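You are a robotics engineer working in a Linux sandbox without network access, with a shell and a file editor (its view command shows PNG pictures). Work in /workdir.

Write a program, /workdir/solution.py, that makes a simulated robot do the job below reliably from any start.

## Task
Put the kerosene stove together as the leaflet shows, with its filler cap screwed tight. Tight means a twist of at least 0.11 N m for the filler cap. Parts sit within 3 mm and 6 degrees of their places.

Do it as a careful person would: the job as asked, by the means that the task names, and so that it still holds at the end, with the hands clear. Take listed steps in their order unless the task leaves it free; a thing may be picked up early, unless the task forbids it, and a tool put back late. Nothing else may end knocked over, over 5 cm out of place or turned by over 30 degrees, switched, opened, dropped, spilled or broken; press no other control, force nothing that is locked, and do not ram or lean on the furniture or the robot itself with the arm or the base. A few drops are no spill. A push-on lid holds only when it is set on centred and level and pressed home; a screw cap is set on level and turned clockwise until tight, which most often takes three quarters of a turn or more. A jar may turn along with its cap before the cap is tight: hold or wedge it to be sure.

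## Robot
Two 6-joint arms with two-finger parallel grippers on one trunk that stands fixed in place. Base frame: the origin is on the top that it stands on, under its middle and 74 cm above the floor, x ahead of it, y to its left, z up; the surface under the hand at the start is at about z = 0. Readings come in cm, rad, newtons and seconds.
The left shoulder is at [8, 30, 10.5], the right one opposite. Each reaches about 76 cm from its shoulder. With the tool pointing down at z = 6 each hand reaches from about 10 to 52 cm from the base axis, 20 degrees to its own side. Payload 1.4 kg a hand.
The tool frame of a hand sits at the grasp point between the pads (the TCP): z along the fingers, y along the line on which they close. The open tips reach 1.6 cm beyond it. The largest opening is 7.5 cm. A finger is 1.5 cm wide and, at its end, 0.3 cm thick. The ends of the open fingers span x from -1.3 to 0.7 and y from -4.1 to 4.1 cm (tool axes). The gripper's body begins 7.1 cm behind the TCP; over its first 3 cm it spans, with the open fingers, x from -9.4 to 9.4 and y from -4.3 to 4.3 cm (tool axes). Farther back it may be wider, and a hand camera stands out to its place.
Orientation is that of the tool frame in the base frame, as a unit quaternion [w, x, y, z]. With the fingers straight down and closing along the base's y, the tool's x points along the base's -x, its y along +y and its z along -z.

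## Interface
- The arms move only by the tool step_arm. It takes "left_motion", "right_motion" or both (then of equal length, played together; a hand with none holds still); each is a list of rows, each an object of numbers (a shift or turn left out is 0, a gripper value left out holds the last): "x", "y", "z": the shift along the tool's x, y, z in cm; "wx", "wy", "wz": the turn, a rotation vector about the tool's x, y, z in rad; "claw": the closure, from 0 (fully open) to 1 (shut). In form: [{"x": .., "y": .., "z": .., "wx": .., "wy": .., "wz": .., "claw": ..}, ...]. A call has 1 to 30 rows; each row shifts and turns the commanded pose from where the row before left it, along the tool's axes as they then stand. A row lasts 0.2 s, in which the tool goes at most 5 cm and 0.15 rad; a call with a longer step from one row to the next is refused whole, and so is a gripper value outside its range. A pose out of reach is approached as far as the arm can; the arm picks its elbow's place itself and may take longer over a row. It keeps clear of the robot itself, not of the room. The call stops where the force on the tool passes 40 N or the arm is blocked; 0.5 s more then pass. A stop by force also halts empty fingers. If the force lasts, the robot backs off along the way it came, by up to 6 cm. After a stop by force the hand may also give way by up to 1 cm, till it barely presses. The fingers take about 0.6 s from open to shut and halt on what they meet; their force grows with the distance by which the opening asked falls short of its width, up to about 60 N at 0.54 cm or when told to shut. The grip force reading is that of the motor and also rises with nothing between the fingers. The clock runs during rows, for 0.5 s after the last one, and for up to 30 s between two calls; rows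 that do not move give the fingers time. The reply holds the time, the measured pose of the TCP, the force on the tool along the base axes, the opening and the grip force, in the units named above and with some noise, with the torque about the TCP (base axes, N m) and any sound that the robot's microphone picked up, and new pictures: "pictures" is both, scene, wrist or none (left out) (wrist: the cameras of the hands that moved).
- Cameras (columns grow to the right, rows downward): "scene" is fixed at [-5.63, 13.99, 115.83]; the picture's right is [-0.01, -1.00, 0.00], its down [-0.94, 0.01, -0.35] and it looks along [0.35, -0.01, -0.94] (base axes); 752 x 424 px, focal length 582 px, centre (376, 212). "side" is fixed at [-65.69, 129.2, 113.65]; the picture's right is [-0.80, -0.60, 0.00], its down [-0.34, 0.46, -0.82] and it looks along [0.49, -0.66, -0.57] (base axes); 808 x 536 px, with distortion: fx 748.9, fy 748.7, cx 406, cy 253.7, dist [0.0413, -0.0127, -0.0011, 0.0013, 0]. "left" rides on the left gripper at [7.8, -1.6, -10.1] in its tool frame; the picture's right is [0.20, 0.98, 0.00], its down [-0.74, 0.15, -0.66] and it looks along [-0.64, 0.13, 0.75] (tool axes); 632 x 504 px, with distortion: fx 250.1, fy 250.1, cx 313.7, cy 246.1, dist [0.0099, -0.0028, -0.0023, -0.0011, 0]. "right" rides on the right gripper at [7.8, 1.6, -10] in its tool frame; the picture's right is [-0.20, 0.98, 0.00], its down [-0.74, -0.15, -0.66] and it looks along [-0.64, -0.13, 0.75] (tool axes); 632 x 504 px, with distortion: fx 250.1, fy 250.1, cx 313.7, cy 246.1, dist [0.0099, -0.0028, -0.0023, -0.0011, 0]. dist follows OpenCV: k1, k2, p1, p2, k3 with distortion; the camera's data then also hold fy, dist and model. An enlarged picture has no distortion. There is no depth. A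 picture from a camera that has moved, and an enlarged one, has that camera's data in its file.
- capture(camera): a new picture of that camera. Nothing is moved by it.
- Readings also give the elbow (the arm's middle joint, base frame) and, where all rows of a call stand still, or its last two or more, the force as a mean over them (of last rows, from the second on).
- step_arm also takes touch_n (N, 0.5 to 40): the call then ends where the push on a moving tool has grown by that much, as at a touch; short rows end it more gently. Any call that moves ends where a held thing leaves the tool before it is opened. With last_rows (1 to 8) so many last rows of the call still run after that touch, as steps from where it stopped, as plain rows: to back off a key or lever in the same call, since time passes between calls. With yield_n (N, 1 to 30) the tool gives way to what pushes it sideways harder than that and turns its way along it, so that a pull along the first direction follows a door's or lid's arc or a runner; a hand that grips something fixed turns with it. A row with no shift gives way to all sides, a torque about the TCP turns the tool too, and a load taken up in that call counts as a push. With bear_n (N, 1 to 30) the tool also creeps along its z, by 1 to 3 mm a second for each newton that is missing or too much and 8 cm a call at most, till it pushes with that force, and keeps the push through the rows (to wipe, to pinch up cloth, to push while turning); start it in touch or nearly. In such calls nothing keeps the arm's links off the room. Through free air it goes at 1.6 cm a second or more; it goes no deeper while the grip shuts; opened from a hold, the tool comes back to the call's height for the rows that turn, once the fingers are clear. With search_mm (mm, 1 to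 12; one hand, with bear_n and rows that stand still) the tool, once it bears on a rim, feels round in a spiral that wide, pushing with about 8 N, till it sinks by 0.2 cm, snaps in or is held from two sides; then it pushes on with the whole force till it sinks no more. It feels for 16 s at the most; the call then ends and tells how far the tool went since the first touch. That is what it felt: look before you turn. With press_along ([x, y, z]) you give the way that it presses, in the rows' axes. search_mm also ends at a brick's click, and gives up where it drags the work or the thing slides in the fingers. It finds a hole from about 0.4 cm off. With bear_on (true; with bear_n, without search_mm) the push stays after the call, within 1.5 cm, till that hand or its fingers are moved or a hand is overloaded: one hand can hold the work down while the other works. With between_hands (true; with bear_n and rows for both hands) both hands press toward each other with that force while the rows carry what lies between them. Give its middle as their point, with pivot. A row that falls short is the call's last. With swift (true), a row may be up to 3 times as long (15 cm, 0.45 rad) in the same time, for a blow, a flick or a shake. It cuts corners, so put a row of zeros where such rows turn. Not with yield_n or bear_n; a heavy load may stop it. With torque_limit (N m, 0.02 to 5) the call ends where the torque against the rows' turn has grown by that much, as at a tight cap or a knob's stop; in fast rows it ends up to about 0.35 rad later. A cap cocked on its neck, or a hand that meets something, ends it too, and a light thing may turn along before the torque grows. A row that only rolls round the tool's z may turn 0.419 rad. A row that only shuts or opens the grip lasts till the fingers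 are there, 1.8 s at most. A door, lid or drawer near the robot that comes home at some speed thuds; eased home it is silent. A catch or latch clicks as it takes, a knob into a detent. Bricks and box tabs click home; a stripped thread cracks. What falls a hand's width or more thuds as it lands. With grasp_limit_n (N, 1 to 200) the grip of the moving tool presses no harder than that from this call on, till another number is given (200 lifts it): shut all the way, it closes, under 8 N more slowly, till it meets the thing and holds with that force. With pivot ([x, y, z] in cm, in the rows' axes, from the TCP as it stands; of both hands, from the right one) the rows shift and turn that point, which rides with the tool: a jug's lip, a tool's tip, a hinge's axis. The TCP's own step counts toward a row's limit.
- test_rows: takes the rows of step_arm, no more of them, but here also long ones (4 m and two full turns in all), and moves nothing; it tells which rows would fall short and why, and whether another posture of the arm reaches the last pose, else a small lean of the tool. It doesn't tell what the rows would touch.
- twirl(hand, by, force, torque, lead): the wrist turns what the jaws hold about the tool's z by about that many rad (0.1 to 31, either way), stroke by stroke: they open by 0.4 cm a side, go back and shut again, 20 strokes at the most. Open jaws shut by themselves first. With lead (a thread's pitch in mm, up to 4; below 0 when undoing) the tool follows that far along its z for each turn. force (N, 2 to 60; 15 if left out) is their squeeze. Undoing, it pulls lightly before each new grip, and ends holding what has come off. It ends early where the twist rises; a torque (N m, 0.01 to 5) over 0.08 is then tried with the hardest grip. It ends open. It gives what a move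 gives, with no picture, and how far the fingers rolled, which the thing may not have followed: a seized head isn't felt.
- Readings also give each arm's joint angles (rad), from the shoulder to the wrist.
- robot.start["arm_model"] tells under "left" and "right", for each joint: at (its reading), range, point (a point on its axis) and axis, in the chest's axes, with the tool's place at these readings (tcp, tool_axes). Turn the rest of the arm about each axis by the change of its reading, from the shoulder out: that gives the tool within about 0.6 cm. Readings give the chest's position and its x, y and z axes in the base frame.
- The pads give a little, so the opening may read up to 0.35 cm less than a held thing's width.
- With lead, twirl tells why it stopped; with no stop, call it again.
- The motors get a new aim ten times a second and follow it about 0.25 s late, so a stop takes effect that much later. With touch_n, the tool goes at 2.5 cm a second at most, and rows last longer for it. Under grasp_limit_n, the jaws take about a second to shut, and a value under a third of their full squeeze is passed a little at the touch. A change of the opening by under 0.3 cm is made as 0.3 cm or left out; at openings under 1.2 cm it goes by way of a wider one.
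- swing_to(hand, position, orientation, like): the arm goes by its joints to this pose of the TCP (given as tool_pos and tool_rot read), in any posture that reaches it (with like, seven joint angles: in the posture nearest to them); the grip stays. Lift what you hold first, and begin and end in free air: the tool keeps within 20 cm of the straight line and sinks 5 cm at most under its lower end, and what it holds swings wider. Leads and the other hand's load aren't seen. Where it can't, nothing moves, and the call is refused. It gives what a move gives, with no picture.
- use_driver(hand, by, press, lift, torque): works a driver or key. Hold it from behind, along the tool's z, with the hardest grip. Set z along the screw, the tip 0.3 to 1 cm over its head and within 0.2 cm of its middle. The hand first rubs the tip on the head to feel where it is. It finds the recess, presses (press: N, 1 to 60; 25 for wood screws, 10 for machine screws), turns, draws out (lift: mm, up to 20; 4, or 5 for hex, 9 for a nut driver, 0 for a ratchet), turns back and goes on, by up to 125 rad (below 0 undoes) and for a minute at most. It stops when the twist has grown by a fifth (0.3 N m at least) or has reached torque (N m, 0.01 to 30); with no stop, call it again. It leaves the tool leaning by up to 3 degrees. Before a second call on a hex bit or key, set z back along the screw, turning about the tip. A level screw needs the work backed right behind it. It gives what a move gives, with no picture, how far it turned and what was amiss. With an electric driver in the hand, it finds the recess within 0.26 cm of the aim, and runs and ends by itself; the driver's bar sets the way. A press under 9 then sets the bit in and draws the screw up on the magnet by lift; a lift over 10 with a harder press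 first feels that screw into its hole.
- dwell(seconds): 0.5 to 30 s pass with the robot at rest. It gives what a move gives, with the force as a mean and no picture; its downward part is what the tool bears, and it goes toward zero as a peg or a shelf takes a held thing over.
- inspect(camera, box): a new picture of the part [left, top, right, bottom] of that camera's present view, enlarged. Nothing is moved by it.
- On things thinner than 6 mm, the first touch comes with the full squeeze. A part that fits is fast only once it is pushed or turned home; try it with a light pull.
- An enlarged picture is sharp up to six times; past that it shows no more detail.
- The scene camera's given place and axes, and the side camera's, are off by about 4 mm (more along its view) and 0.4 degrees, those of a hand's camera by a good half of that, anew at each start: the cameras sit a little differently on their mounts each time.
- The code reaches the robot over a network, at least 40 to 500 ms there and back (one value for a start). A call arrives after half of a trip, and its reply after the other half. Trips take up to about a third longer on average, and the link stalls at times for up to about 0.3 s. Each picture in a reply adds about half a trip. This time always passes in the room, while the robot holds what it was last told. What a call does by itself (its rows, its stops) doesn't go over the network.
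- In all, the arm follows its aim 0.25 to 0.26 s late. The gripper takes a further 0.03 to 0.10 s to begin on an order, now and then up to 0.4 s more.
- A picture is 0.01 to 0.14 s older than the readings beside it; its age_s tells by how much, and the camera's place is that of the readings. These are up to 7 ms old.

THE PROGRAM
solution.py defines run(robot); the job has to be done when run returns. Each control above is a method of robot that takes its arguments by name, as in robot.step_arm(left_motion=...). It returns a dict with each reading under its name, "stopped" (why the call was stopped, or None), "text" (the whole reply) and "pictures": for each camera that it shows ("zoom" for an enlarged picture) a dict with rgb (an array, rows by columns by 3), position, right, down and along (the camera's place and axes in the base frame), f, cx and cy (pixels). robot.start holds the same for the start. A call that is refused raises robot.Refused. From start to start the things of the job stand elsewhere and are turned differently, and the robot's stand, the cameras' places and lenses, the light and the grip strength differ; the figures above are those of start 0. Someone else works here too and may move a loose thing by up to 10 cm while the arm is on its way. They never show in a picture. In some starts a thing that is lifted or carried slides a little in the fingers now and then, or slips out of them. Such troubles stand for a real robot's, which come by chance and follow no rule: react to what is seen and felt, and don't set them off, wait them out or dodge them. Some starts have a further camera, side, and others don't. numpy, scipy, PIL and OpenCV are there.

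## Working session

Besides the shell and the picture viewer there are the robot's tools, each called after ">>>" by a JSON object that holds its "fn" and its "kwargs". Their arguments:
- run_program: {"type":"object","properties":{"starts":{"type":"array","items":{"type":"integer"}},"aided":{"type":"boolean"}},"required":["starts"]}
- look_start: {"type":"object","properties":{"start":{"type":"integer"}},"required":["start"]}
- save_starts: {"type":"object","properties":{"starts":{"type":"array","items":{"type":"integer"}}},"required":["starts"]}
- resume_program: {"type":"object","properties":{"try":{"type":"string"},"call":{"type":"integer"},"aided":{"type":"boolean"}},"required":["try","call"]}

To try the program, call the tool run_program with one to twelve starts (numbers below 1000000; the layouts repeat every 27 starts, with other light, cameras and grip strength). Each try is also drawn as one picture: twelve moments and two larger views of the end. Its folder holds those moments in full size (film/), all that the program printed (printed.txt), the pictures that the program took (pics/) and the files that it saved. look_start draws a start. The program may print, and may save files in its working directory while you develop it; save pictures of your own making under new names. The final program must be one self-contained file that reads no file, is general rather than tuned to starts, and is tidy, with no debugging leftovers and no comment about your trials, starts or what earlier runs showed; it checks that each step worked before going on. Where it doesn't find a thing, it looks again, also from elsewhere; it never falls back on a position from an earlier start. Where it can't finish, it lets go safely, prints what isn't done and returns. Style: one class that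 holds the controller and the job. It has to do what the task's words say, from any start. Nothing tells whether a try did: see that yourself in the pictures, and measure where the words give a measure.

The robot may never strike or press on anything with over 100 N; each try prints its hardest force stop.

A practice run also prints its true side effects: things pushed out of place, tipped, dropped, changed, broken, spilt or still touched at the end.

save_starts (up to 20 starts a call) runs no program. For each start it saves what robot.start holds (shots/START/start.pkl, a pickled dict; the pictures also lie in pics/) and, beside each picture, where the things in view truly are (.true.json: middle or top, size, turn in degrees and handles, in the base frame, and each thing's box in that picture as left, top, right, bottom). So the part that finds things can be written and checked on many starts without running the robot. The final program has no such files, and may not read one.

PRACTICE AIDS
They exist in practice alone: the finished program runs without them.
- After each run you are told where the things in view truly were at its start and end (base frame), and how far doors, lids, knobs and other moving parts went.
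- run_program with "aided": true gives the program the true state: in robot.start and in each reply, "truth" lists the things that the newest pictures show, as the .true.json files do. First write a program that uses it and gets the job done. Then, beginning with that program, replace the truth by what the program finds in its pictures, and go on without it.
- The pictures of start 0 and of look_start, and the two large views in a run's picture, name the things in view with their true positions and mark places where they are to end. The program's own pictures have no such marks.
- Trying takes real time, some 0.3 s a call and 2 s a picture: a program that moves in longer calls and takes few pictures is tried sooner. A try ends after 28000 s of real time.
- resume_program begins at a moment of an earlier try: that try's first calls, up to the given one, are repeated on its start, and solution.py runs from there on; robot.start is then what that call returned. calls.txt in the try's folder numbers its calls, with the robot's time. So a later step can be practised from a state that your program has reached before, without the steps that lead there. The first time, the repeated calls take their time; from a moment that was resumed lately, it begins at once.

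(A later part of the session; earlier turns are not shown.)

```bash
cd /workdir/w; cat src/e_job.py
```

```text
    # ------------------------------------------------------------ looking

    def calibrate(self, arm):
        """Looks at the tank and at what stands around it from several sides to learn the arm's errors."""
        yaws = np.radians(np.arange(0, 360, 15))
        tools, costs = [], []
        for rank, landmark in enumerate((self.tank, self.plate, self.drum, self.wide, self.wick_rack)):
            if self.known(landmark) and landmark.parent is None:
                top = max(self.pose(member)[2, 3] + member.shape.height for member in self.family(landmark))
                for tilt, away in product((0.3, 0.5, 0.7, 0.9), (9, 14, 20)):
                    tools.append(shift(*self.pose(landmark)[:2, 3], top) @ turn(2, yaws) @ turn(1, np.pi - tilt) @ shift(1, 0, -away))
                    costs.append(self.strain(arm, tools[-1], (0, -4), FULL_OPENING) + 3 * np.sqrt(rank))
        postures, costs = self.posture(arm, np.vstack(tools)), np.hstack(costs)
        sightings = 0
        for opening in (6.0, 4.0, 2.0) * 3:
            goal = postures[costs.argmin()]
            costs += 5 * np.exp(-length(np.nan_to_num(postures - goal)) ** 2 / 0.8)
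            self.travel(arm, goal, opening)
            view = self.hand_view(arm)
            self.see_fingers(view, arm)
            sightings += bool(self.see_around(view, 0))
            if sightings == 3:
                self.note("errors", self.state[arm.errors] * 100, self.state[arm.foot.block] * 10, self.state[arm.camera.block] * 10)
                return
        raise Trouble(f"the {arm.side} hand's camera does not see the things")

    def survey(self, suspect=None):
        """Checks in the scene camera's picture that the loose things are where they were, and seeks the others.

        The suspect is a thing that a hand has missed; every third time, it is left to the hands to seek it.
        """
        view = self.scene_view()
        if self.table is None:
            self.learn_table(view)
        for thing in filter(self.known, self.loose):
            stands = thing.parent is None and not self.is_lying(thing)
            if thing is suspect:
                thing.failures += 1
                if not (stands and thing.failures % 3 and self.see(view, thing, 0.5, 0.2, whole=True, extras=JOGGED[:2])):
                    self.lose(thing)
            elif stands and self.has_gone(view, thing):
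                self.lose(thing)
        for thing in self.loose:
            if thing.base is None and (thing is not suspect or thing.failures % 3):
                self.find(view, thing)
                self.note("  find", thing.kind, self.known(thing) and to_step(self.pose(thing)))

    def seek(self, thing):
        """Looks for a thing with the free hands' cameras, from where it last was outwards; tells whether it was found.

        A lead that a view gives is followed up from other sides.
        """
        stations = [thing.last * (1, 1, 0.4)] * 3 * bool(thing.last.any()) + list(product((14, 32, 50), range(-50, 51, 20), (0,)))
        eyes = [self.pose(self.scene)[:3, 3]]
        for station in sorted(np.array(stations, float), key=lambda one: length(one - thing.last)):
            for _ in range(4):
                point = station if thing.lead is None else thing.lead
                arm = min(self.arms, key=lambda one: (bool(one.held), length(one.stand[:3, 3] - point)))
                with suppress(Trouble):
                    if not self.other(arm).held:
                        self.park(self.other(arm))
                    self.travel(arm, self.viewpoint(arm, point, 0.8 if thing.kind in RODS else 1.1, eyes[-3:]))
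                    view = self.hand_view(arm)
                    self.see_around(view)
                    eyes.append(self.pose(arm.camera)[:3, 3])
                    self.note("SEEK", thing.kind, point, eyes[-1] - point)
                    if self.find(view, thing):
                        return True
                if thing.lead is None:
                    break
            else:
                self.lose(thing)
        return False

    # ------------------------------------------------------------ handling parts

    def approach(self, arm, tool, opening):
        """Goes to a low pose by way of a high one, from which it checks that nothing below has been moved."""
        goal = self.posture(arm, tool)
        high = raised(self.pose(arm.foot), goal, 16 - tool[2, 3])
        if tool[2, 3] < 13 and not arm.shunned and self.gaps(arm, high[None], hand_balls(opening), [arm.body])[0] > 1:
            self.travel(arm, high, opening)
            view = self.hand_view(arm)
            for thing in self.near(view, 30):
                if self.has_gone(view, thing):
                    raise Missing(thing)
        self.travel(arm, goal, opening)

    def sight(self, arm, thing):
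        """Makes sure from close by where a part is."""
        view = self.hand_view(arm)
        holder_shows = self.see_holder(view, thing.parent)
        if not self.is_lying(thing):
            seen = self.see(view, thing, 0.35, extras=ASKEW[:2] if thing.parent else JOGGED)
        elif thing.kind in RODS:
            seen = self.see_rod(view, thing)
        else:
            seen = self.see(view, thing, 0.35, extras=JOGGED) or not self.has_gone(view, thing)
        if not seen:
            raise Missing(thing if holder_shows else self.root(thing))

    def take(self, job):
        """Looks at a part from above, grips it and lifts it clear."""
        arm, thing, grip = job.arm, job.thing, job.grip
        slack = (0.03, 0.03, 0.03, 0.1, 0.1, 0.12)
        rise = max(self.rise(thing, self.pose(thing), grip), self.is_lying(thing) and self.free_height(thing, self.pose(thing)))
        self.approach(arm, shift(z=rise) @ self.pose(thing) @ job.hold @ job.skew, grip.opening)
        self.sight(arm, thing)
        goal = self.pose(thing) @ job.hold @ job.skew
        if self.is_lying(thing):
            goals = np.array([goal @ shift(y=aside) for aside in (0, -0.3, 0.3)])
            gaps = self.clearance(moved_balls(goals, hand_balls(grip.opening)), [thing, arm.body], -3)
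            goal = goals[np.minimum(gaps, 0.5).argmax()]
            self.settle(arm, arm.hand, shift(z=rise - 0.4) @ goal, slack)
        try:
            self.glide(arm, [shift(z=rise - 0.8) @ goal, goal])
            self.settle(arm, arm.hand, goal, slack)
        except Stopped:
            if abs(self.miss(arm.hand, goal)[3:] / (0.35, 0.35, 0.6)).max() > 1:
                raise
        lift = self.free_height(thing, self.pose(thing))
        astray = to_step(self.pose(thing, arm.hand) @ job.hold @ job.skew)
        self.set_fingers(arm, 0)
        self.note("width", arm.opening, self.reply[arm.side + "_finger_force"], "astray", astray * 10)
        if not self.is_gripping(arm, grip):
            raise Trouble(f"the fingers missed the {thing.kind}")
        self.put(thing, arm.hand, to_pose(astray * (0, 1, 0, 1, 0, 1)) @ inverse(job.hold),
                 (0.04, 0.02, 0.06, 0.1, 0.05, 0.08) if grip.wall else
                 (0.015, 0.03, 0.015, 0.2, 0.02, 0.2) if self.is_lying(thing) else (0.008, 0.015, 0.015, 0.06, 0.02, 0.06))
        arm.held, arm.grip, thing.failures = thing, grip, 0
        self.lift(arm, lift + 0.5)
        self.note("lifted", lift, self.pose(thing)[2, 3], arm.opening)
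        if not self.is_gripping(arm, grip):
            if arm.opening > 0.05:
                self.lift(arm, -0.9)
            raise Trouble(f"the {thing.kind} slid through the fingers")

    def is_gripping(self, arm, grip):
        return abs(arm.opening - grip.width) < 0.5 and arm.opening > 0.05

    def see_holder(self, view, holder):
        """Whether a view shows a rack or the stove where it is expected; the bare table is always there."""
        if holder not in self.family(self.tank):
            self.see_around(view)
            return holder is None or any(self.see(view, holder, whole=whole, extras=JOGGED) for whole in (True, False))
        seen = [self.see(view, self.tank, 0.45, shown=0.08, extras=JOGGED[:2])]
        seen += [self.see(view, member, 0.45, shown=0.08) for member in self.family(self.tank)[1:]
                 if member.shape.radius > 2.5 or member.kind == "leg"]
        return any(seen) or self.see(view, self.tank, 0.45, shown=0.05, whole=True, extras=JOGGED)

    def above_seat(self, job, height, aside=(0, 0)):
        """The pose of a job's part at some height above its seat."""
        return shift(*aside, height) @ self.pose(job.seat.parent) @ job.target

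    def aim(self, job, arm, zoom=1.0):
        """Looks at the held part and at what it goes into; tells whether the latter shows."""
        view = self.hand_view(arm, self.above_seat(job, job.seat.depth + 1.5)[:3, 3], zoom)
        if not self.is_gripping(job.arm, job.arm.grip):
            raise Trouble(f"the {job.thing.kind} slipped out of the fingers")
        if job.thing.kind == "leg" and job.thing.last.any() and self.see_reversed(view, job.thing):
            raise Trouble("the leg is held upside down")
        seen = self.see_holder(view, job.seat.parent)
        if not self.see(view, job.thing, 0.3, extras=SLID):
            self.note("HELD NOT SEEN")
        return seen

    def watch(self, job):
        """Has the free hand look from the side at the held part and at what it goes into; tells whether the latter shows."""
        free, mouth = self.other(job.arm), self.above_seat(job, job.seat.depth + 0.3)[:3, 3]
        try:
            self.travel(free, self.viewpoint(free, mouth, 0.6, [self.pose(job.arm.camera)[:3, 3]], [job.thing]))
        except NoWay:
            return False
        self.note("WATCH", self.pose(free.camera)[:3, 3] - mouth)
        far = length(self.pose(free.camera)[:3, 3] - mouth)
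        self.loosen(job.thing, SLID[1] / 2)
        seen = self.aim(job, free, far / 18)
        if seen and job.thing.shape.radius < 2.5:
            self.aim(job, free, far / 7)
        self.park(free)
        return seen

    def height(self, job):
        """How far a job's part is above its seat."""
        return -self.miss(job.thing, self.above_seat(job, 0))[5]

    def wriggle(self, job, aside):
        """Pushes a part that has caught on a rim gently down and moves it round in a small circle."""
        middle = shift(*self.miss(job.thing, self.above_seat(job, 0, aside))[3:5]) @ self.pose(job.arm.hand)
        circle = [shift(*polar(0.25, angle)) @ middle for angle in np.arange(9) * np.pi / 4]
        self.glide(job.arm, [middle, *circle, middle], 0.03, free=False, push=2.5)

    def lower(self, job, aside, slack):
        """Lowers the lined-up part slowly and in stages; tells whether it went in all the way."""
        arm, thing, depth = job.arm, job.thing, job.seat.depth

        def sinks_to(height):
            loose = slack * (2.5, 2.5, 1, 0.6, 0.6, 0.4) if height > depth - 1.2 else slack
            self.nudge(arm, thing, self.above_seat(job, height, aside), loose, 0.05, free=False, push=WEIGHTS[thing.kind] * (height < -0.2))
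            self.note("dip" if height > depth - 1.2 else "down", self.miss(thing, self.above_seat(job, max(height, 0))) * 10, "F", self.reply[arm.side + "_force"])
            return self.height(job) < max(height, 0) + 0.42

        for stage in [*np.arange(depth - 0.8, -0.1, -0.9), -0.25]:
            if (stage > -0.2 and self.height(job) < stage) or sinks_to(stage):
                continue
            if thing.shape.radius > 2.5 or not depth:
                return False
            self.wriggle(job, aside)
            self.note("WRIGGLE", self.miss(thing, self.above_seat(job, max(stage, 0))) * 10, "F", self.reply[arm.side + "_force"])
            if not sinks_to(np.clip(self.height(job), -0.25, stage)):
                return False
        return True

    def set_in(self, job):
        """Carries the held part over its seat, lines it up and lowers it in."""
        arm, thing, depth = job.arm, job.thing, job.seat.depth

        def tool(height):
            return self.above_seat(job, height) @ self.pose(arm.hand, thing)

        lift = max(self.free_height(thing, self.above_seat(job, 0)), depth + 1.5)
        self.travel(arm, raised(self.pose(arm.foot), self.posture(arm, tool(depth + 1.5)), lift - depth - 1.5))
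        if not (self.aim(job, arm) or self.watch(job)):
            raise Missing(self.root(job.seat.parent))
        if not np.isfinite(self.strain(arm, tool(0)[None], (0, depth + 0.5), arm.opening, [thing])):
            raise Trouble(f"the {thing.kind} cannot be set in as it is held")
        self.glide(arm, [tool(max(lift - 1.5, depth + 1.2)), tool(depth + 0.5)])
        small = thing.shape.radius < 2.5
        fine = 0.07 if small else 0.1
        slack = np.array([0.015, 0.015, {"plate": 0.008, "support": 0.02}.get(thing.kind, 0.3), fine, fine, 0.25])
        sight = np.arctan2(*(tool(0) - self.pose(arm.camera))[1::-1, 3])
        for attempt, aside in enumerate([(0, 0)] * 4 + [polar(0.2, sight + k * np.pi / 2) for k in (2, 0, 1, 3)]):
            seen = self.aim(job, arm, 1 + small)
            if attempt in (2, 4) or (attempt == 1 and not seen) or (attempt == 0 and job.grip.rough and depth):
                self.watch(job)
            self.settle(arm, thing, self.above_seat(job, depth + 0.4, aside), slack)
            if self.lower(job, aside, slack):
                return
            self.lift(arm, self.miss(thing, self.above_seat(job, depth + 0.6))[5])
        raise Trouble(f"the {thing.kind} does not go in")

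    def let_go(self, job):
        """Opens the fingers, draws back and checks that the part sits as it should."""
        arm, thing, seat = job.arm, job.thing, job.seat
        felt = -self.miss(thing, self.above_seat(job, 0))[5]
        self.set_fingers(arm, job.grip.release)
        arm.held = None
        self.put(thing, seat.parent, job.target, (0.02, 0.02, 0.02, 0.05, 0.05, 0.1) if seat.parent else ON_TABLE)
        self.lift(arm, self.rise(thing, self.pose(thing), job.grip))
        view = self.hand_view(arm)
        self.see_holder(view, seat.parent)
        seen = self.see(view, thing, 0.35, extras=ASKEW)
        self.note("seated", to_step(inverse(job.target) @ self.pose(thing, seat.parent)) * 10, "felt", felt * 10, seen)
        if seat.parent and not self.sits(thing, job.target):
            raise Trouble(f"the {thing.kind} does not sit in its place")

    def screw(self, job):
        """Turns the cap clockwise, stroke by stroke, until it resists three times running."""
        arm, cap, grip = job.arm, self.cap, job.grip
        height = CAP_LOOSE

        def tool(yaw, rise=0.0):
            return self.pose(self.tank) @ shift(*FILLER, height + rise) @ turn(2, yaw) @ grip.pose

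        def yaw_now(near):
            across = self.pose(arm.hand, self.tank)[:2, 1]
            return near + (np.arctan2(-across[0], across[1]) - near + np.pi) % (2 * np.pi) - np.pi

        across = grip.pose[:2, 1]
        grip = Record(**{**vars(grip), "pose": turn(2, -np.arctan2(-across[0], across[1])) @ grip.pose})
        start = yaw_now(0)
        offsets = np.radians(np.arange(0, 181, 10))
        usable = [np.cumprod(self.strain(arm, tool(start + sign * offsets), (0,), grip.release, [cap]) < 8).sum()
                  for sign in (-1, 1)]
        low = start - offsets[max(usable[0] - 1, 1)]
        high = min(start + offsets[max(usable[1] - 1, 0)], low + np.pi)
        self.note("stroke", np.degrees([low, start, high]))
        turned, stops = 0.0, []
        while turned < 25:
            while start > low + 0.15:
                try:
                    self.glide(arm, [tool(yaw, -0.15) for yaw in np.linspace(start, low, int((start - low) / 0.3) + 2)[1:]],
                               0.5, free=False, push=WEIGHTS["cap"], torque_limit=0.2)
                    turned, start = turned + start - low, low
                except Stopped as stop:
                    if "torque" not in str(stop):
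                        raise
                    turned, start = turned + start - yaw_now(start), yaw_now(start)
                    stops.append(turned)
                self.note("turn", turned, stops, "miss", self.miss(arm.hand, tool(start)) * 10, "F", self.reply[arm.side + "_force"], "T", self.reply[arm.side + "_wrist_torque"], arm.opening)
                if len(stops) > 2 and stops[-1] - stops[-3] < 0.3:
                    job.target = shift(*FILLER, CAP_TIGHT)
                    return
            self.set_fingers(arm, grip.release)
            arm.held = None
            self.put(cap, self.tank, shift(*FILLER, height), (0.03, 0.03, 0, 0.04, 0.04, 0.2))
            start = high
            self.glide(arm, [tool(yaw) for yaw in np.linspace(low, high, 12)[1:]], 0.85)
            view = self.hand_view(arm)
            self.see(view, self.tank, extras=JOGGED[:2])
            self.see(view, cap)
            height = self.pose(cap, self.tank)[2, 3]
            self.note("cap", to_step(shift(*np.negative(FILLER)) @ self.pose(cap, self.tank)), to_step(self.pose(self.tank)))
            self.settle(arm, arm.hand, tool(high), (0.02, 0.02, 0.2, 0.08, 0.08, 0.12))
            self.set_fingers(arm, 0)
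        raise Trouble("the cap does not get tight")

    def mount(self, things, seats):
        """Brings one of the things into one of the seats, or to a spot on the way there."""
        job = self.plan(things, seats)
        final = job.seat in seats
        self.note("=====", job.thing.kind, job.arm.side, job.cost, "tilt", job.grip.tilt, "w", job.grip.width, "t", self.reply["t"], "" if final else f"RELAY {job.target[:2, 3]}")
        for arm in self.arms:
            if arm is not job.arm:
                self.park(arm)
        if not job.arm.held:
            self.take(job)
        self.set_in(job)
        if job.thing is self.cap and final:
            self.screw(job)
        self.let_go(job)
        if final:
            job.thing.seat = job.seat
        elif job.thing.kind in RODS and self.is_lying(job.thing):
            self.lose(job.thing)
        for arm in self.arms:
            arm.shunned = []
        for thing in self.loose:
            thing.failures = 0

    def put_down(self, arm):
        """The last resort for a held part: lowers it as far as there is room and lets go of it."""
        stand, joints = self.pose(arm.foot), self.true_joints(arm)
        postures = np.array([raised(stand, joints, -depth) for depth in np.arange(0, 35, 0.3)])
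        clear = np.cumprod(self.gaps(arm, postures, self.in_hand(arm, arm.opening + 1), [arm.body, arm.held]) > 0.2)
        with suppress(Trouble):
            self.move(arm, [self.readings_for(arm, postures[:max(clear.sum(), 1)])], 0.4, free=False)
        self.set_fingers(arm, arm.opening + 1)
        self.lose(arm.held)
        arm.held = None

    def withdraw(self, arm):
        """Takes an arm out of the way; one that holds a part stays over the table."""
        aside = np.r_[0.35 * PARKED[arm.side][0], TUCKED[1:]] if arm.held else PARKED[arm.side]
        for _ in range(3):
            with suppress(Trouble):
                self.lift(arm, 4)
            with suppress(Trouble):
                return self.travel(arm, aside + self.offsets(arm))

    def recover(self, trouble):
        """Draws the arms back, keeping what they still hold, and looks where things are now."""
        for arm in self.arms:
            if self.is_parked(arm):
                continue
            self.hand_view(arm)
            arm.shunned.append(self.true_joints(arm))
            if arm.held and ("left the tool" in str(trouble) or not self.is_gripping(arm, arm.grip)):
                self.lose(arm.held)
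                arm.held = None
            with suppress(Trouble):
                if not arm.held:
                    self.set_fingers(arm, arm.opening + 1.2)
                elif arm.held.failures < 4:
                    arm.held.failures += 1
                else:
                    self.put_down(arm)
            self.withdraw(arm)
        self.survey(trouble.thing if isinstance(trouble, Missing) else None)

    # ------------------------------------------------------------ the job

    def leaflet_steps(self):
        """The leaflet's steps: the parts of each, and the seats that they go into."""
        middle = np.eye(4)
        return [([self.cap], [make_seat(self.tank, shift(*FILLER), NECK_TOP, CAP_LOOSE)]),
                (self.wicks, [make_seat(self.tank, shift(*at), BURNER_TOP, TANK_TOP) for at in WICK_HOLES]),
                ([self.drum], [make_seat(self.tank, middle, 9.41, BURNER_FLOOR)]),
                ([self.wide], [make_seat(self.tank, middle, 9.38, BURNER_FLOOR)]),
                ([self.narrow], [make_seat(self.tank, middle, 9.64, BURNER_FLOOR)]),
                ([self.spreader], [make_seat(self.narrow, middle, 11.4, 10.35)]),
                (self.legs, [make_seat(self.tank, shift(*at), SOCKET_TOP, TANK_TOP) for at in SOCKETS]),
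                ([self.plate], [make_seat(self.tank, middle, TANK_TOP + 14.9, TANK_TOP + 13.45)]),
                (self.supports, [make_seat(self.plate, slot, 1.26, 0.5) for slot in SLOTS])]

    def prepare(self):
        """Finds the things and learns the arms' errors."""
        for arm in self.arms:
            self.unfold(arm)
        self.survey()
        for arm in self.arms:
            with suppress(Trouble):
                self.calibrate(arm)
            self.park(arm)
        if not all(map(self.known, self.things)):
            self.survey()
        for thing in self.loose:
            if thing.base is None:
                self.seek(thing)

    def complete(self, parts, seats):
        """Carries out one of the leaflet's steps, and mends what goes wrong in it."""
        for _ in range(2 * len(parts) + 9):
            for thing in map(self.root, [seats[0].parent, *parts]):
                if not self.known(thing) and not self.seek(thing):
                    raise Trouble(f"the {thing.kind} is nowhere to be seen")
            things = [part for part in parts if part.seat is None]
            if not things:
                return
            try:
                self.mount(things, self.free_seats(things[0]))
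            except Trouble as trouble:
                self.note("TROUBLE", trouble)
                self.recover(trouble)
        raise Trouble(f"the {parts[0].kind} could not be put in place")

    def finish(self):
        """Puts down what is still held, parks the arms and tells what is not done."""
        for arm in self.arms:
            for _ in range(3):
                with suppress(Trouble):
                    if arm.held:
                        arm.shunned.append(self.true_joints(arm))
                        self.mount([arm.held], [])
            with suppress(Trouble):
                if arm.held:
                    self.put_down(arm)
            if not self.is_parked(arm):
                self.withdraw(arm)
        undone = [part.kind for parts, _ in self.steps for part in parts if part.seat is None]
        print("Not in place: " + ", ".join(undone) if undone else "The stove is put together.")

    def build(self):
        try:
            self.prepare()
            for parts, seats in self.steps:
                self.complete(parts, seats)
        except Trouble as trouble:
            print(f"Stopped, as {trouble}.")
        finally:
            self.finish()


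def run(robot):
    StoveBuilder(robot).build()
```

View /workdir/runs/024_start54/film/11_832s.png

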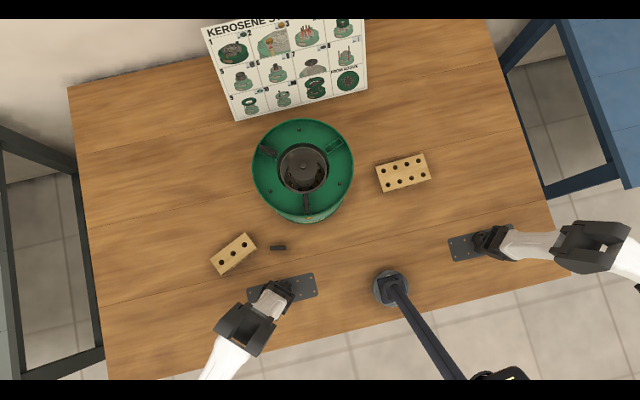

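```bash
cd /workdir/w; cat src/d_plan.py
```

```text
    # ------------------------------------------------------------ planning

    def clearance(self, balls, ignored=(), table=-0.2):
        """For each row of balls, how far it keeps from the table and from the things on it; 3 at most."""
        flat = balls.reshape(-1, 4)
        gaps = np.minimum(flat[:, 2] - flat[:, 3] - table, 3)
        for thing in self.solid_things():
            if thing not in ignored:
                pose = self.pose(thing)
                hull = apply(pose, thing.shape.hull)
                near = np.flatnonzero(flat[:, 2] - flat[:, 3] < hull[:, 2].max() + 3)
                for axis in (0, 1):
                    beyond = abs(flat[near, axis] - (hull[:, axis].max() + hull[:, axis].min()) / 2) - flat[near, 3]
                    near = near[beyond < np.ptp(hull[:, axis]) / 2 + 3]
                if len(near):
                    distance = distance_to(thing.shape, apply(inverse(pose), flat[near, :3]))
                    gaps[near] = np.minimum(gaps[near], distance - flat[near, 3])
        return gaps.reshape(balls.shape[:-1]).min(-1)

    def gaps(self, arm, postures, in_hand, ignored):
        """For each true posture, how far an arm and what is in its hand keep from everything."""
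        return np.minimum(self.clearance(arm_balls(self.pose(arm.foot), postures, in_hand), ignored),
                          body_gap(arm.stand, postures - self.offsets(arm), in_hand) - 0.85)

    def free_height(self, thing, pose):
        """How far a thing has to be lifted from a pose to be clear of all around it and free to go sideways."""
        ignored, balls = self.family(thing) + [arm.body for arm in self.arms], shape_balls(thing.shape, 2.0)
        aside = np.array([shift(z=-0.35)] + [shift(*polar(far, k * np.pi / 2)) for far in (1.7, 3.4) for k in range(4)])
        for height in np.arange(1.5, 16, 1.0):
            gaps = self.clearance(moved_balls(aside @ shift(z=height) @ pose, balls), ignored)
            if min(gaps[0], gaps[1:].reshape(2, 4).min(0).max()) > 0.9:
                break
        return height

    def strain(self, arm, tools, heights, opening, ignored=()):
        """How awkward each tool pose is, also when raised by these heights; infinite where it cannot be had."""
        joints = np.array([self.posture(arm, shift(z=height) @ tools) for height in heights])
        room = joint_room(joints - self.offsets(arm)).min(0)
        fit = np.flatnonzero(room > 0.025)
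        costs = np.full(len(tools), np.inf)
        if len(fit):
            joints = joints[:, fit]
            reach = wrist_reach(joints).min(0)
            gap = self.gaps(arm, joints, hand_balls(opening), [*ignored] + [other.body for other in self.arms]).min(0)
            cost = (0.04 / room[fit] + 0.6 * joints[0, :, 4] ** 2 + 0.3 / (joints[0, :, 2] - 0.3)
                    + 4 / np.maximum(reach - 4, 1) + 0.02 * reach + 2.5 * np.exp(-np.maximum(gap, 0) / 0.3)
                    + 8 * ((room[fit] < 0.06) | (gap < 0.08) | (reach < 7)))
            cost += sum(3 * np.exp(-length(joints[0] - shunned) ** 2 / 0.3) for shunned in arm.shunned)
            costs[fit] = np.where((gap > -0.15) & (reach > 6), cost, np.inf)
        return costs

    def blindness(self, arm, tools, point, ignored):
        """For each tool pose, whether a point is hidden from the hand's camera or beyond its picture."""
        cameras = tools @ self.pose(arm.camera, arm.hand)
        eyes, ahead = cameras[:, :3, 3], apply(inverse(cameras), point[None])[:, 0]
        hidden = ahead[:, 1] < -0.9 * ahead[:, 2]
        for thing in self.solid_things():
            if thing not in ignored and thing.kind != "arm" and length(self.pose(thing)[:2, 3] - point[:2]) < 25:
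                local = inverse(self.pose(thing))
                hidden |= hidden_by(thing.shape, apply(local, np.tile(point, (len(tools), 1))), apply(local, eyes))
        return hidden

    def viewpoint(self, arm, point, steep, eyes=(), ignored=()):
        """A posture from which a free hand's camera sees a point well, so steeply, and otherwise than from these places."""
        stand, other = self.pose(arm.foot), self.other(arm)
        pan = np.arctan2(*(point - stand[:3, 3])[1::-1])
        postures = self.random.uniform((pan - 1.2, -1.2, 0.7, -0.6, -1.2, -1.8), (pan + 1.2, 1.0, 2.6, 1.4, 1.2, 1.8), (60000, 6))
        cameras = tool_pose(stand, postures) @ self.pose(arm.camera, arm.hand)
        x, y, z = apply(inverse(cameras), point[None])[:, 0].T
        fit = (abs(x) < 0.7 * z) & (abs(y + 0.5 * z) < 0.3 * z) & (wrist_reach(postures) > 9) & (joint_room(postures) > 0.15)
        postures, rays = postures[fit], cameras[fit, :3, 3] - point
        far = length(rays)
        rays /= far[:, None]
        costs = 0.06 * abs(far - 25) + 6 * (rays[:, 2] - steep) ** 2 + 0.3 * length(postures - self.true_joints(arm))
        costs += 3 * (abs(y + 0.5 * z) > 0.14 * z)[fit]
        costs += sum(4 * np.exp(6 * (rays @ (eye - point) / length(eye - point) - 1)) for eye in eyes)
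        balls = arm_balls(self.pose(other.foot), self.true_joints(other), hand_balls(other.opening)) - (*point, 0)
        along = np.clip(rays @ balls[:, :3].T, 0, far[:, None])[..., None] * rays[:, None]
        costs += 6 * ((length(along - balls[:, :3]) - balls[:, 3]).min(1) < 0.6)
        costs += 6 * self.blindness(arm, tool_pose(stand, postures), point, ignored)
        for batch in np.array_split(costs.argsort(), len(costs) // 200 + 1):
            clear = batch[self.gaps(arm, postures[batch], hand_balls(arm.opening), [arm.body]) > 2.2] if len(batch) else ()
            if len(clear):
                return postures[clear[0]]
        raise NoWay(f"the {arm.side} hand finds no place to look from")

    def handling(self, arm, thing, pose, lift, grip, tools, opening):
        """The strain of each tool pose with which a grip takes a thing from a pose or leaves it there."""
        costs = self.strain(arm, tools, (0, lift / 2, max(lift, self.rise(thing, pose, grip))), opening, [thing])
        if lean(pose) > 0.2 and np.isfinite(costs).any():
            costs[~fingers_pass(thing.shape, pose, tools, opening)] = np.inf
        return costs

    def setting(self, arm, thing, seat, grip, known):
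        """The cost of setting a thing into a seat at each of a grip's yaws; what is worked out is kept in known."""
        pose = self.pose(seat.parent) @ seat.pose
        if seat not in known:
            known[seat] = self.free_height(thing, pose)
        if (arm, seat, grip) not in known:
            tools, mouth = pose @ turn(2, grip.yaws) @ grip.pose, apply(pose, (0, 0, seat.depth + 0.3))
            cost = self.handling(arm, thing, pose, known[seat], grip, tools, grip.release)
            if seat.parent and thing.shape.radius < 2.5 and np.isfinite(cost).any():
                cost += 2 * self.blindness(arm, shift(z=seat.depth) @ tools, mouth, [thing])
            if seat.parent and grip.rough and thing.kind not in RODS:
                cost += 15
            if seat.parent and thing is self.cap:
                stroke = np.cumprod([np.roll(cost, k) < 8 for k in range(1, 9)], 0).sum(0) * (grip in GRIPS["cap"])
                cost += np.where(stroke > 1, 8 / np.maximum(stroke, 1) + 2 * grip.tilt, np.inf)
            known[arm, seat, grip] = cost
        return known[arm, seat, grip]

    def rise(self, thing, pose, grip):
        """How far the hand has to be raised from a grip for the fingers to be well above a thing at a pose."""
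        return (thing.shape.height - grip.pose[2, 3] if lean(pose) < 1 else thing.shape.radius + 1.5) + 3.5

    def starts(self, things, pose=None, wanted=lambda arm, grip: True):
        """The wanted ways to get hold of one of the things, where it is or at the given pose, with their costs by skew and yaw."""
        for arm in self.arms:
            if arm.held and pose is None:
                yaws = np.arange(0, 6.28, SYMMETRY.get(arm.held.kind, np.radians(15)))
                grip = Record(**{**vars(arm.grip), "pose": self.pose(arm.hand, arm.held), "yaws": yaws})
                return [Record(arm=arm, thing=arm.held, grip=grip, costs=np.where(yaws > 0, np.inf, 0)[None])]
        starts = []
        for thing in things:
            at = self.pose(thing) if pose is None else pose
            fallen = lean(at) > 0.2 or (pose is None and thing.last.any())
            lift = self.free_height(thing, at)
            for arm, grip in product(self.arms, GRIPS[thing.kind] + RESCUE_GRIPS.get(thing.kind, []) * bool(fallen)):
                if wanted(arm, grip):
                    tools = (at @ turn(2, grip.yaws) @ grip.pose @ grip.skews[:, None]).reshape(-1, 4, 4)
                    costs = self.handling(arm, thing, at, lift, grip, tools, grip.opening).reshape(grip.costs.shape)
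                    starts.append(Record(arm=arm, thing=thing, grip=grip, costs=costs + grip.costs))
        return [start for start in starts if start.costs.min() < np.inf]

    def pairing(self, start, seat, known):
        """The easiest job that leads from a start to a seat."""
        arm, thing, grip = start.arm, start.thing, start.grip
        turns = grip.yaws - grip.yaws[:, None]
        costs = start.costs[..., None] + self.setting(arm, thing, seat, grip, known) + 0.7 * self.is_parked(arm)
        if thing.kind in SYMMETRY:
            costs[:, np.cos(2 * np.pi * turns / SYMMETRY[thing.kind]) < 0.999] = np.inf
        skew, i, j = np.unravel_index(costs.argmin(), costs.shape)
        return Record(cost=costs.min() + seat.onward, arm=arm, thing=thing, seat=seat, grip=grip, skew=grip.skews[skew],
                      hold=turn(2, grip.yaws[i]) @ grip.pose, target=seat.pose @ turn(2, turns[i, j]))

    def easiest(self, starts, seats, known):
        return min([Record(cost=np.inf)] + [self.pairing(start, seat, known) for start, seat in product(starts, seats)],
                   key=lambda job: job.cost)

    def onward(self, thing, spot, seats, known):
        """The cost of taking a thing on from a spot to the easiest of these seats."""
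        def wanted(arm, grip):
            return any(self.setting(arm, thing, seat, grip, known).min() < np.inf for seat in seats)

        return self.easiest(self.starts([thing], self.pose(spot.parent) @ spot.pose, wanted), seats, known).cost

    def spots(self, things):
        """Seats where one of the things can be put down for a new grip, the most promising first: the rack, then the free table."""
        thing = things[0]
        yield from self.free_holes(thing)
        room = self.free_room(things if len(things) == 1 else ())[::10, ::10] - thing.shape.radius - 0.5 * thing.shape.height * thing.last.any()
        places = MAP_PLACES[::10, ::10][room > 2]
        reaches = np.array([abs(length(places - arm.stand[:2, 3]) - 30) for arm in self.arms])
        awkward = 0.5 * reaches.max(0) + 0.5 * reaches.min(0) - np.minimum(room[room > 2], 7)
        for _ in range(min(len(places), 30)):
            place = places[awkward.argmin()]
            awkward += 8 * np.exp(-length(places - place) ** 2 / 40)
            for yaw in np.arange(0, SYMMETRY.get(thing.kind, 0.1) - 0.01, np.pi / 3):
                yield make_seat(None, planar(*place, yaw))
            for yaw in np.arange(8) * np.pi / 4 if thing.kind in LYING and thing.last.any() else ():
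                yield make_seat(None, planar(*place, yaw, 0.2) @ LYING[thing.kind])

    def plan(self, things, seats):
        """The next job that brings one of the things to one of the seats, or else to a spot on the way there.

        Things and seats are paired so that all goes easily, and the seats at the far side are filled first.
        """
        def rank(job):
            foot, middle = job.arm.stand[:2, 3], self.pose(job.seat.parent)
            depth = length((middle @ job.seat.pose)[:2, 3] - foot) - length(middle[:2, 3] - foot)
            return job.cost - 0.15 * depth + 0.06 * length(self.pose(job.thing)[:2, 3] - foot)

        held = [arm.held for arm in self.arms if arm.held]
        things = held or sorted(things, key=lambda thing: not thing.last.any())
        starts, known = self.starts(things), {}
        jobs = [[self.easiest([start for start in starts if start.thing is thing], [seat], known) for seat in seats]
                for thing in things]
        pairs = zip(*linear_sum_assignment([[min(job.cost, 20) for job in row] for row in jobs]))
        direct = [jobs[i][j] for i, j in pairs if jobs[i][j].cost < np.inf]
        best = min(direct, key=rank) if direct and not (held and held[0].failures > 1) else Record(cost=np.inf)
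        if best.cost < 10:
            return best
        goals = list(seats)
        for count, spot in enumerate(self.spots(things) if starts else ()):
            job, upright = self.easiest(starts, [spot], known), lean(spot.pose) < 1
            is_goal = upright and len(goals) < len(seats) + 6 and things[0].last.any()
            if job.cost < best.cost or is_goal:
                spot.onward = min(self.onward(things[0], spot, seats if upright else goals, known), 60 if held else np.inf)
                spot.onward += 2 if spot.parent else 10 if upright and things[0].kind in RODS else 4
                job.cost += spot.onward
                best = min(best, job, key=lambda one: one.cost)
                goals += [spot] * bool(is_goal and spot.onward < 40)
            if count > 8 and best.cost < 20 + count / 4:
                break
        if best.cost < np.inf:
            return best
        raise NoWay(f"no way to take the {things[0].kind} to its place")

    def is_parked(self, arm):
        return abs(arm.joints - PARKED[arm.side]).max() < 0.1

    def in_hand(self, arm, opening):
        """Balls in tool axes that cover a hand and what it holds."""
        held = [moved_balls(self.pose(arm.held, arm.hand), shape_balls(arm.held.shape))] if arm.held else []
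        return np.vstack([hand_balls(opening), *held])

    def route(self, arm, goal, opening):
        """Postures, as true joint angles, by which the arm gets to a goal posture without touching anything."""
        if np.isnan(goal).any():
            raise NoWay(f"a place is out of the {arm.side} arm's reach")
        stand, ends = self.pose(arm.foot), np.array([self.true_joints(arm), goal])
        in_hand, ignored, random = self.in_hand(arm, opening), [arm.body, arm.held], np.random.default_rng(len(arm.shunned))
        end_gaps = self.gaps(arm, ends, in_hand, ignored)

        def is_clear(postures, margin):
            away = length(tool_pose(stand, postures)[:, None, :3, 3] - tool_pose(stand, ends)[:, :3, 3])
            needed = np.minimum((end_gaps - 0.3 + margin * away / 18).min(1), margin)
            return (self.gaps(arm, postures, in_hand, ignored) > needed) & (wrist_reach(postures) > 5)

        def escape(posture):
            """Short steps up and out of a tight place."""
            for stride in np.geomspace(0.035, 0.15, 12):
                tried = np.clip(posture + random.normal(0, stride, (40, 6)), JOINT_LOW + 0.1, JOINT_HIGH - 0.1)
                merit = (np.minimum(self.gaps(arm, tried, in_hand, ignored), 2) + 0.3 * tool_pose(stand, tried)[:, 2, 3]
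                         + 0.5 * np.minimum(wrist_reach(tried), 9))
                posture = tried[merit.argmax()]
                yield posture

        usual = [raised(stand, end, height) for end in ends for height in (2, 4, 7, 11, 15, 20, 26)]
        usual += [np.r_[end[0], TUCKED[1:4], other[4:]] for end in ends for other in ends]
        between = ends[0] + random.random((60, 1)) * (ends[1] - ends[0]) + random.normal(0, 0.3, (60, 6))
        more = np.clip(between - (0, 0.3, 0.2, 0, 0, 0), JOINT_LOW + 0.12, JOINT_HIGH - 0.12)
        for margin in (1.8, 1.8, 1.3, 0.9):
            way = shortest_way(np.vstack([ends, usual, more]), lambda postures: is_clear(postures, margin))
            if way is not None:
                return way
            more = [*escape(ends[0]), *escape(ends[1])]
        raise NoWay(f"no free way for the {arm.side} arm")
```

```bash
cd /workdir/w; sed -n 1,215p src/b_est.py
```

```text
# How each kind is sought: the levels of its outline, the angle over which that repeats, the room it needs.
SOUGHT = {"tank": ((6.07, 8.7), 0, 10), "plate": ((2.1, 0.5), 0, 8), "drum": ((7.8,), 0, 6.5),
          "wide sleeve": ((9.8,), 0, 4.5), "narrow sleeve": ((11.4,), 0, 2.2), "spreader": ((1.3,), 0, 2.5),
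          "wick rack": ((2.4, 7.04), np.pi, 3), "leg rack": ((3.4, 14.27), np.pi, 2), "cap": ((1.46,), 0, 1),
          "support": ((3.45,), np.pi, 0.8)}
# How the things that can fall over come to lie, with their middle over the origin.
LYING = {kind: shift(z=height) @ turn(0, np.pi / 2) @ shift(z=-SHAPES[kind].height / 2)
         for kind, height in {"wick tube": 0.6, "leg": 0.7, "narrow sleeve": 2.82, "support": 0.56}.items()}
# Marks along the rods, by which a fallen one is known: height, radius and hue (0 for steel or wick, 1 for brass).
RODS = {"leg": np.array([(z, 0.7, 0) for z in (0.25, *np.linspace(0.7, 13.1, 12))] + [(13.9, 0.35, 0), (14.35, 0.25, 0)]),
        "wick tube": np.array([(z, 0.6, 1) for z in np.linspace(0.3, 4.9, 7)] + [(5.85, 0.5, 0)])}
FALLEN = np.array([0.03, 0.03, 0.06, 0.4, 0.4, 0.1])
ON_TABLE = (0.002, 0.002, 0.03, 0.4, 0.4, 0.02)
# Growing doubts about a thing that was jogged, one that sits askew and one that slid in the fingers.
JOGGED = np.array([[0] * 6, [0.005, 0.005, 0.03, 0.25, 0.25, 0.05], [0.01, 0.01, 0.1, 0.8, 0.8, 0.1]])
ASKEW = np.array([[0] * 6, [0.04, 0.04, 0.04, 0.15, 0.15, 0.2], [0.12, 0.12, 0.12, 0.4, 0.4, 0.6]])
SLID = np.array([[0] * 6, [0.01, 0.06, 0.01, 0.25, 0.03, 0.25], [0.03, 0.2, 0.03, 0.7, 0.05, 0.7]])
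MODEL_NOISE = np.diag([0.002] * 3 + [0.015] * 3) ** 2
TILTS = (-0.15, 0.05, 0.2, 0.35, 0.5, 0.65, 0.85)
STEEP = (-2.2, -1.85, -1.5, -1.25, -1.0, -0.8, -0.55, 0.85, 1.05, 1.2, 1.35, 1.55, 1.85, 2.15, 2.4)
# Usual value and doubt of the joints' offsets, scale errors, play and sag.
ARM_ERRORS = np.array([(0, 0.015)] * 3 + [(0, 0.045)] * 3
                      + [(scale, 0.006) for scale in (-0.002, 0.005, -0.004, -0.001, -0.007, 0)]
                      + [(0.0022, 0.001)] + [(0.001, 0.001)] * 5 + [(0.003, 0.005), (0.01, 0.007), (0.004, 0.01)])
MID_POSTURE = np.array([0, 0.4, 1.5, 1.0, 0, 0])
ARM_DRIFT = np.array([0.0015, 0.0015, 0.0015, 0.0025, 0.0025, 0.003])


def make_grips(kind, tips, width, opening, offsets=(0.0,), yaws=range(0, 360, 15), tilts=TILTS, cost=0.0, askew=0.0, short=0.0):
    """Ways to take a standing thing: the fingertips' height, the width held and the opening before.

    The fingers close on a line at an offset from the thing's axis.  Each grip can be had at several yaws.
    A small thing may be taken askew by some angle, as the fingers turn it while they close.
    Steeply tilted grips that stop short of the axis also reach a thing that lies on the table.
    """
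    wall, yaws, balls, grips = width < 1, np.radians(yaws), hand_balls(opening), []
    for offset, tilt in product(offsets, tilts):
        pad = shift(-short * np.sign(tilt), offset, tips + 0.9 * np.cos(tilt) + 0.7 * abs(np.sin(tilt)))
        pose = pad @ turn(1, np.pi - tilt) @ shift(0.5 * wall, 0, -0.7)
        angles = np.array(list(product((0, -askew, askew) if askew else (0,), repeat=2)))
        skews = inverse(pose) @ turn(2, angles[:, 0]) @ pose @ shift(z=0.7) @ turn(0, angles[:, 1]) @ shift(z=-0.7)
        gaps = np.array([[(distance_to(SHAPES[kind], apply(turn(2, yaw) @ pose @ skew, balls[:, :3])) - balls[:, 3]).min()
                          for yaw in yaws] for skew in skews])
        if gaps.max() > 0.1:
            costs = np.where(gaps > 0.1, cost + min(abs(tilt - 0.2), 0.7) + 7 * abs(angles).sum(1)[:, None], np.inf)
            grips.append(Record(pose=pose, yaws=yaws, skews=skews, costs=costs, tilt=tilt, wall=wall, width=width,
                                rough=tilts is STEEP, opening=opening, release=min(1.1 * width + 0.9, FULL_OPENING)))
    return grips


GRIPS = {
    "cap": make_grips("cap", 0.3, 3.1, 5.0, tilts=(0, 0.15, 0.3, 0.45, 0.6)),
    "wick tube": make_grips("wick tube", 3.9, 1.2, 2.6),
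    "drum": make_grips("drum", 5.8, 0.3, 2.4, (7.66, -7.66)),
    "wide sleeve": make_grips("wide sleeve", 8.0, 0.3, 2.2, (5.78, -5.78)),
    "narrow sleeve": make_grips("narrow sleeve", 9.4, 5.64, 7.4)
    + make_grips("narrow sleeve", 9.9, 0.3, 2.0, (2.67, -2.67), cost=2),
    "spreader": make_grips("spreader", 1.6, 1.58, 3.4),
    "leg": make_grips("leg", 10.6, 1.4, 3.0) + make_grips("leg", 7.5, 1.4, 3.0)
    + make_grips("leg", 11.8, 1.4, 3.0, tilts=(0.42, 0.58, 0.75, 1.0), cost=1),
    "plate": make_grips("plate", 0.12, 5.95, 7.5, (9.52,), (60, 180, 300))
    + make_grips("plate", 0.12, 5.95, 7.5, (-9.52,), (0, 120, 240))
    + make_grips("plate", 0.65, 0.3, 2.4, (12.35, -12.35), cost=4),
    "support": make_grips("support", 1.5, 1.12, 3.2, yaws=(0, 180), askew=0.25)
    + make_grips("support", 2.3, 1.12, 2.6, yaws=(0, 180), tilts=(-0.5, -0.35) + TILTS, cost=1.5, askew=0.28)
    + make_grips("support", 2.0, 4.3, 6.2, yaws=(90, 270), tilts=(-0.5, -0.35) + TILTS, cost=1.5, askew=0.28),
}
# Further grips for things that have fallen.
RESCUE_GRIPS = {
    "cap": make_grips("cap", 0.4, 3.1, 4.2, tilts=(-0.5, -0.35) + TILTS, cost=2, askew=0.25),
    "wick tube": sum((make_grips("wick tube", tips, 1.2, 2.6, tilts=STEEP, short=0.5) for tips in (0.4, 2.2, 3.7)), []),
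    "narrow sleeve": sum((make_grips("narrow sleeve", tips, 5.64, 7.4, tilts=STEEP) for tips in (1.5, 5.0, 8.5)), []),
    "spreader": make_grips("spreader", 1.7, 1.58, 2.8, tilts=(-0.5, -0.35) + TILTS, cost=2, askew=0.2),
    "leg": sum((make_grips("leg", tips, 1.4, 2.8, tilts=STEEP, short=0.45) for tips in (1.0, 4.5, 7.5, 11.0)), []),
    "support": make_grips("support", 1.6, 4.3, 6.0, yaws=(90, 270), tilts=STEEP, askew=0.25, short=0.55),
}
# The turns after which a thing that is not round fits its place again.
SYMMETRY = {"plate": 2 * np.pi / 3, "support": np.pi}


def make_seat(parent, place, mouth=0.0, floor=0.0):
    """A place for a part in the axes of a parent; onward is the cost of getting on from there, if it is a stop on the way."""
    return Record(parent=parent, pose=place @ shift(z=floor), depth=mouth - floor, onward=0.0)


class Trouble(Exception):
    """A step that did not work."""


class Stopped(Trouble):
    """A move that the robot ended early."""


class NoWay(Trouble):
    """A move for which no plan is found."""


class Missing(Trouble):
    """A thing that does not show where it is expected."""

    def __init__(self, thing):
        super().__init__(f"the {thing.kind} is not where it was")
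        self.thing = thing


class StoveBuilder:
    """Finds the parts, plans the grips and carries out the leaflet's steps."""

    def __init__(self, robot):
        self.robot = robot
        self.reply = robot.start
        self.state, self.spread = np.zeros(0), np.zeros((0, 0))
        self.things = []
        self.table = None
        self.random = np.random.default_rng(0)
        self.scene = self.new_thing("camera", None, camera_pose(robot.start["pictures"]["scene"]),
                                    (0.007, 0.007, 0.007, 0.4, 0.4, 0.9))
        self.trunk = self.new_thing("trunk", None, np.eye(4), np.zeros(6))
        self.arms = [self.new_arm(side) for side in SHOULDER]
        self.leaflet, self.tank, self.plate, self.drum, self.wide, self.narrow, self.spreader, self.cap = (
            self.new_thing(kind) for kind in
            ("leaflet", "tank", "plate", "drum", "wide sleeve", "narrow sleeve", "spreader", "cap"))
        self.wick_rack, self.leg_rack = self.new_thing("wick rack"), self.new_thing("leg rack")
        self.wicks = [self.new_thing("wick tube", self.wick_rack, shift(*at, RACK_FLOOR), (0.02, 0.02, 0, 0.04, 0.04, 0.02))
                      for at in WICK_RACK_HOLES]
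        self.legs = [self.new_thing("leg", self.leg_rack, shift(*at, RACK_FLOOR), (0.015, 0.015, 0, 0.04, 0.04, 0.02))
                     for at in LEG_RACK_HOLES]
        self.supports = [self.new_thing("support") for _ in SLOTS]
        self.wall = self.new_thing("wall", self.leaflet, np.eye(4))
        self.loose = [thing for thing in self.things if thing.kind in SOUGHT or thing.kind in LYING]
        self.steps = self.leaflet_steps()

    # ------------------------------------------------------------ what is where

    def new_block(self, doubts):
        """Adds unknowns with these standard deviations to the filter."""
        block_ = slice(len(self.state), len(self.state) + len(doubts))
        self.state = np.pad(self.state, (0, len(doubts)))
        self.spread = np.pad(self.spread, (0, len(doubts)))
        self.spread[block_, block_] = np.diag(np.square(doubts))
        return block_

    def new_thing(self, kind, parent=None, base=None, doubts=np.zeros(6)):
        thing = Record(kind=kind, shape=SHAPES.get(kind), parent=parent, base=base, block=self.new_block(doubts),
                       arm=None, seat=None, last=np.zeros(3), lead=None, views=[], failures=0)
        self.things.append(thing)
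        return thing

    def new_arm(self, side):
        """An arm's unknowns: its joints' errors, the place of its foot and that of its camera."""
        joints = read_joints(self.reply, side)
        arm = Record(side=side, stand=shift(*SHOULDER[side]), joints=joints, way=joints[None], play=np.zeros(6),
                     command=joints, in_step=False, bias=np.zeros(6), droop=np.zeros(6), friction=np.ones(6),
                     opening=self.reply[side + "_grip_width"], held=None, grip=None, shunned=[],
                     errors=self.new_block(ARM_ERRORS[:, 1]), drift=self.new_block(ARM_DRIFT))
        self.state[arm.errors] = ARM_ERRORS[:, 0]
        arm.foot = self.new_thing("foot", None, arm.stand, (0.006, 0.008, 0.001, 2, 2, 2))
        arm.hand = self.new_thing("hand", arm.foot, np.eye(4))
        arm.hand.arm = arm
        arm.body = self.new_thing("arm", None, np.eye(4))
        arm.body.shape = arm_shape(arm.stand, joints)
        mount = inverse(read_tool(self.reply, side)) @ camera_pose(self.reply["pictures"][side])
        arm.camera = self.new_thing("camera", arm.hand, mount, (0.003, 0.003, 0.003, 0.15, 0.15, 0.3))
        self.measure(arm.hand, tool_pose(arm.stand, joints), (1, 1, 1, 0.25, 0.25, 0.25))
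        return arm

    def other(self, arm):
        return self.arms[arm is self.arms[0]]

    def measure(self, thing, pose, doubts):
        """Takes in that a thing is at a pose, within doubts in the thing's axes."""
        now, slopes = self.frame(thing)
        slopes = adjoint(inverse(now)) @ slopes
        gain = np.linalg.solve(slopes @ self.spread @ slopes.T + np.diag(np.square(doubts)), slopes @ self.spread).T
        self.state += gain @ to_step(inverse(now) @ pose)
        self.spread -= gain @ slopes @ self.spread

    def put(self, thing, parent, base, doubts=np.zeros(6)):
        """Starts a thing's estimate anew, at a pose in the axes of its parent."""
        thing.parent, thing.base = parent, base
        self.state[thing.block] = self.spread[thing.block] = self.spread[:, thing.block] = 0
        self.spread[thing.block, thing.block] = self.doubt(thing, doubts)

    def doubt(self, thing, doubts):
        """Covariance of a thing's pose from doubts in its parent's axes; a held thing turns about the grasp point."""
        carry = inverse(thing.base)
        if thing.parent is None or not thing.parent.arm:
            carry[:3, 3] = 0
        return adjoint(carry) @ np.diag(np.square(doubts)) @ adjoint(carry).T

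    def loosen(self, thing, doubts):
        self.spread[thing.block, thing.block] += self.doubt(thing, doubts)

    def joint_errors(self, arm, joints, play):
        """Matrix that gives, from the filter's state, what the true joints differ from their readings."""
        errors = np.zeros((6, len(self.state)))
        errors[:, arm.drift] = np.eye(6)
        errors[:, arm.errors] = np.c_[np.eye(6), np.diag(joints - MID_POSTURE), np.diag(play),
                                      np.eye(6)[:, 1:4] * gravity_load(joints)]
        return errors

    def true_joints(self, arm):
        return arm.joints + self.joint_errors(arm, arm.joints, arm.play) @ self.state

    def frame(self, thing):
        """A thing's pose, and the small step in base axes that each unknown gives it."""
        if thing is None:
            return np.eye(4), np.zeros((6, len(self.state)))
        pose, slopes = self.frame(thing.parent)
        if thing.arm:
            arm, joints = thing.arm, self.true_joints(thing.arm)
            return tool_pose(pose, joints), slopes + joint_screws(pose, joints) @ self.joint_errors(arm, arm.joints, arm.play)
        pose = pose @ thing.base @ to_pose(self.state[thing.block])
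        slopes[:, thing.block] += adjoint(pose)
```

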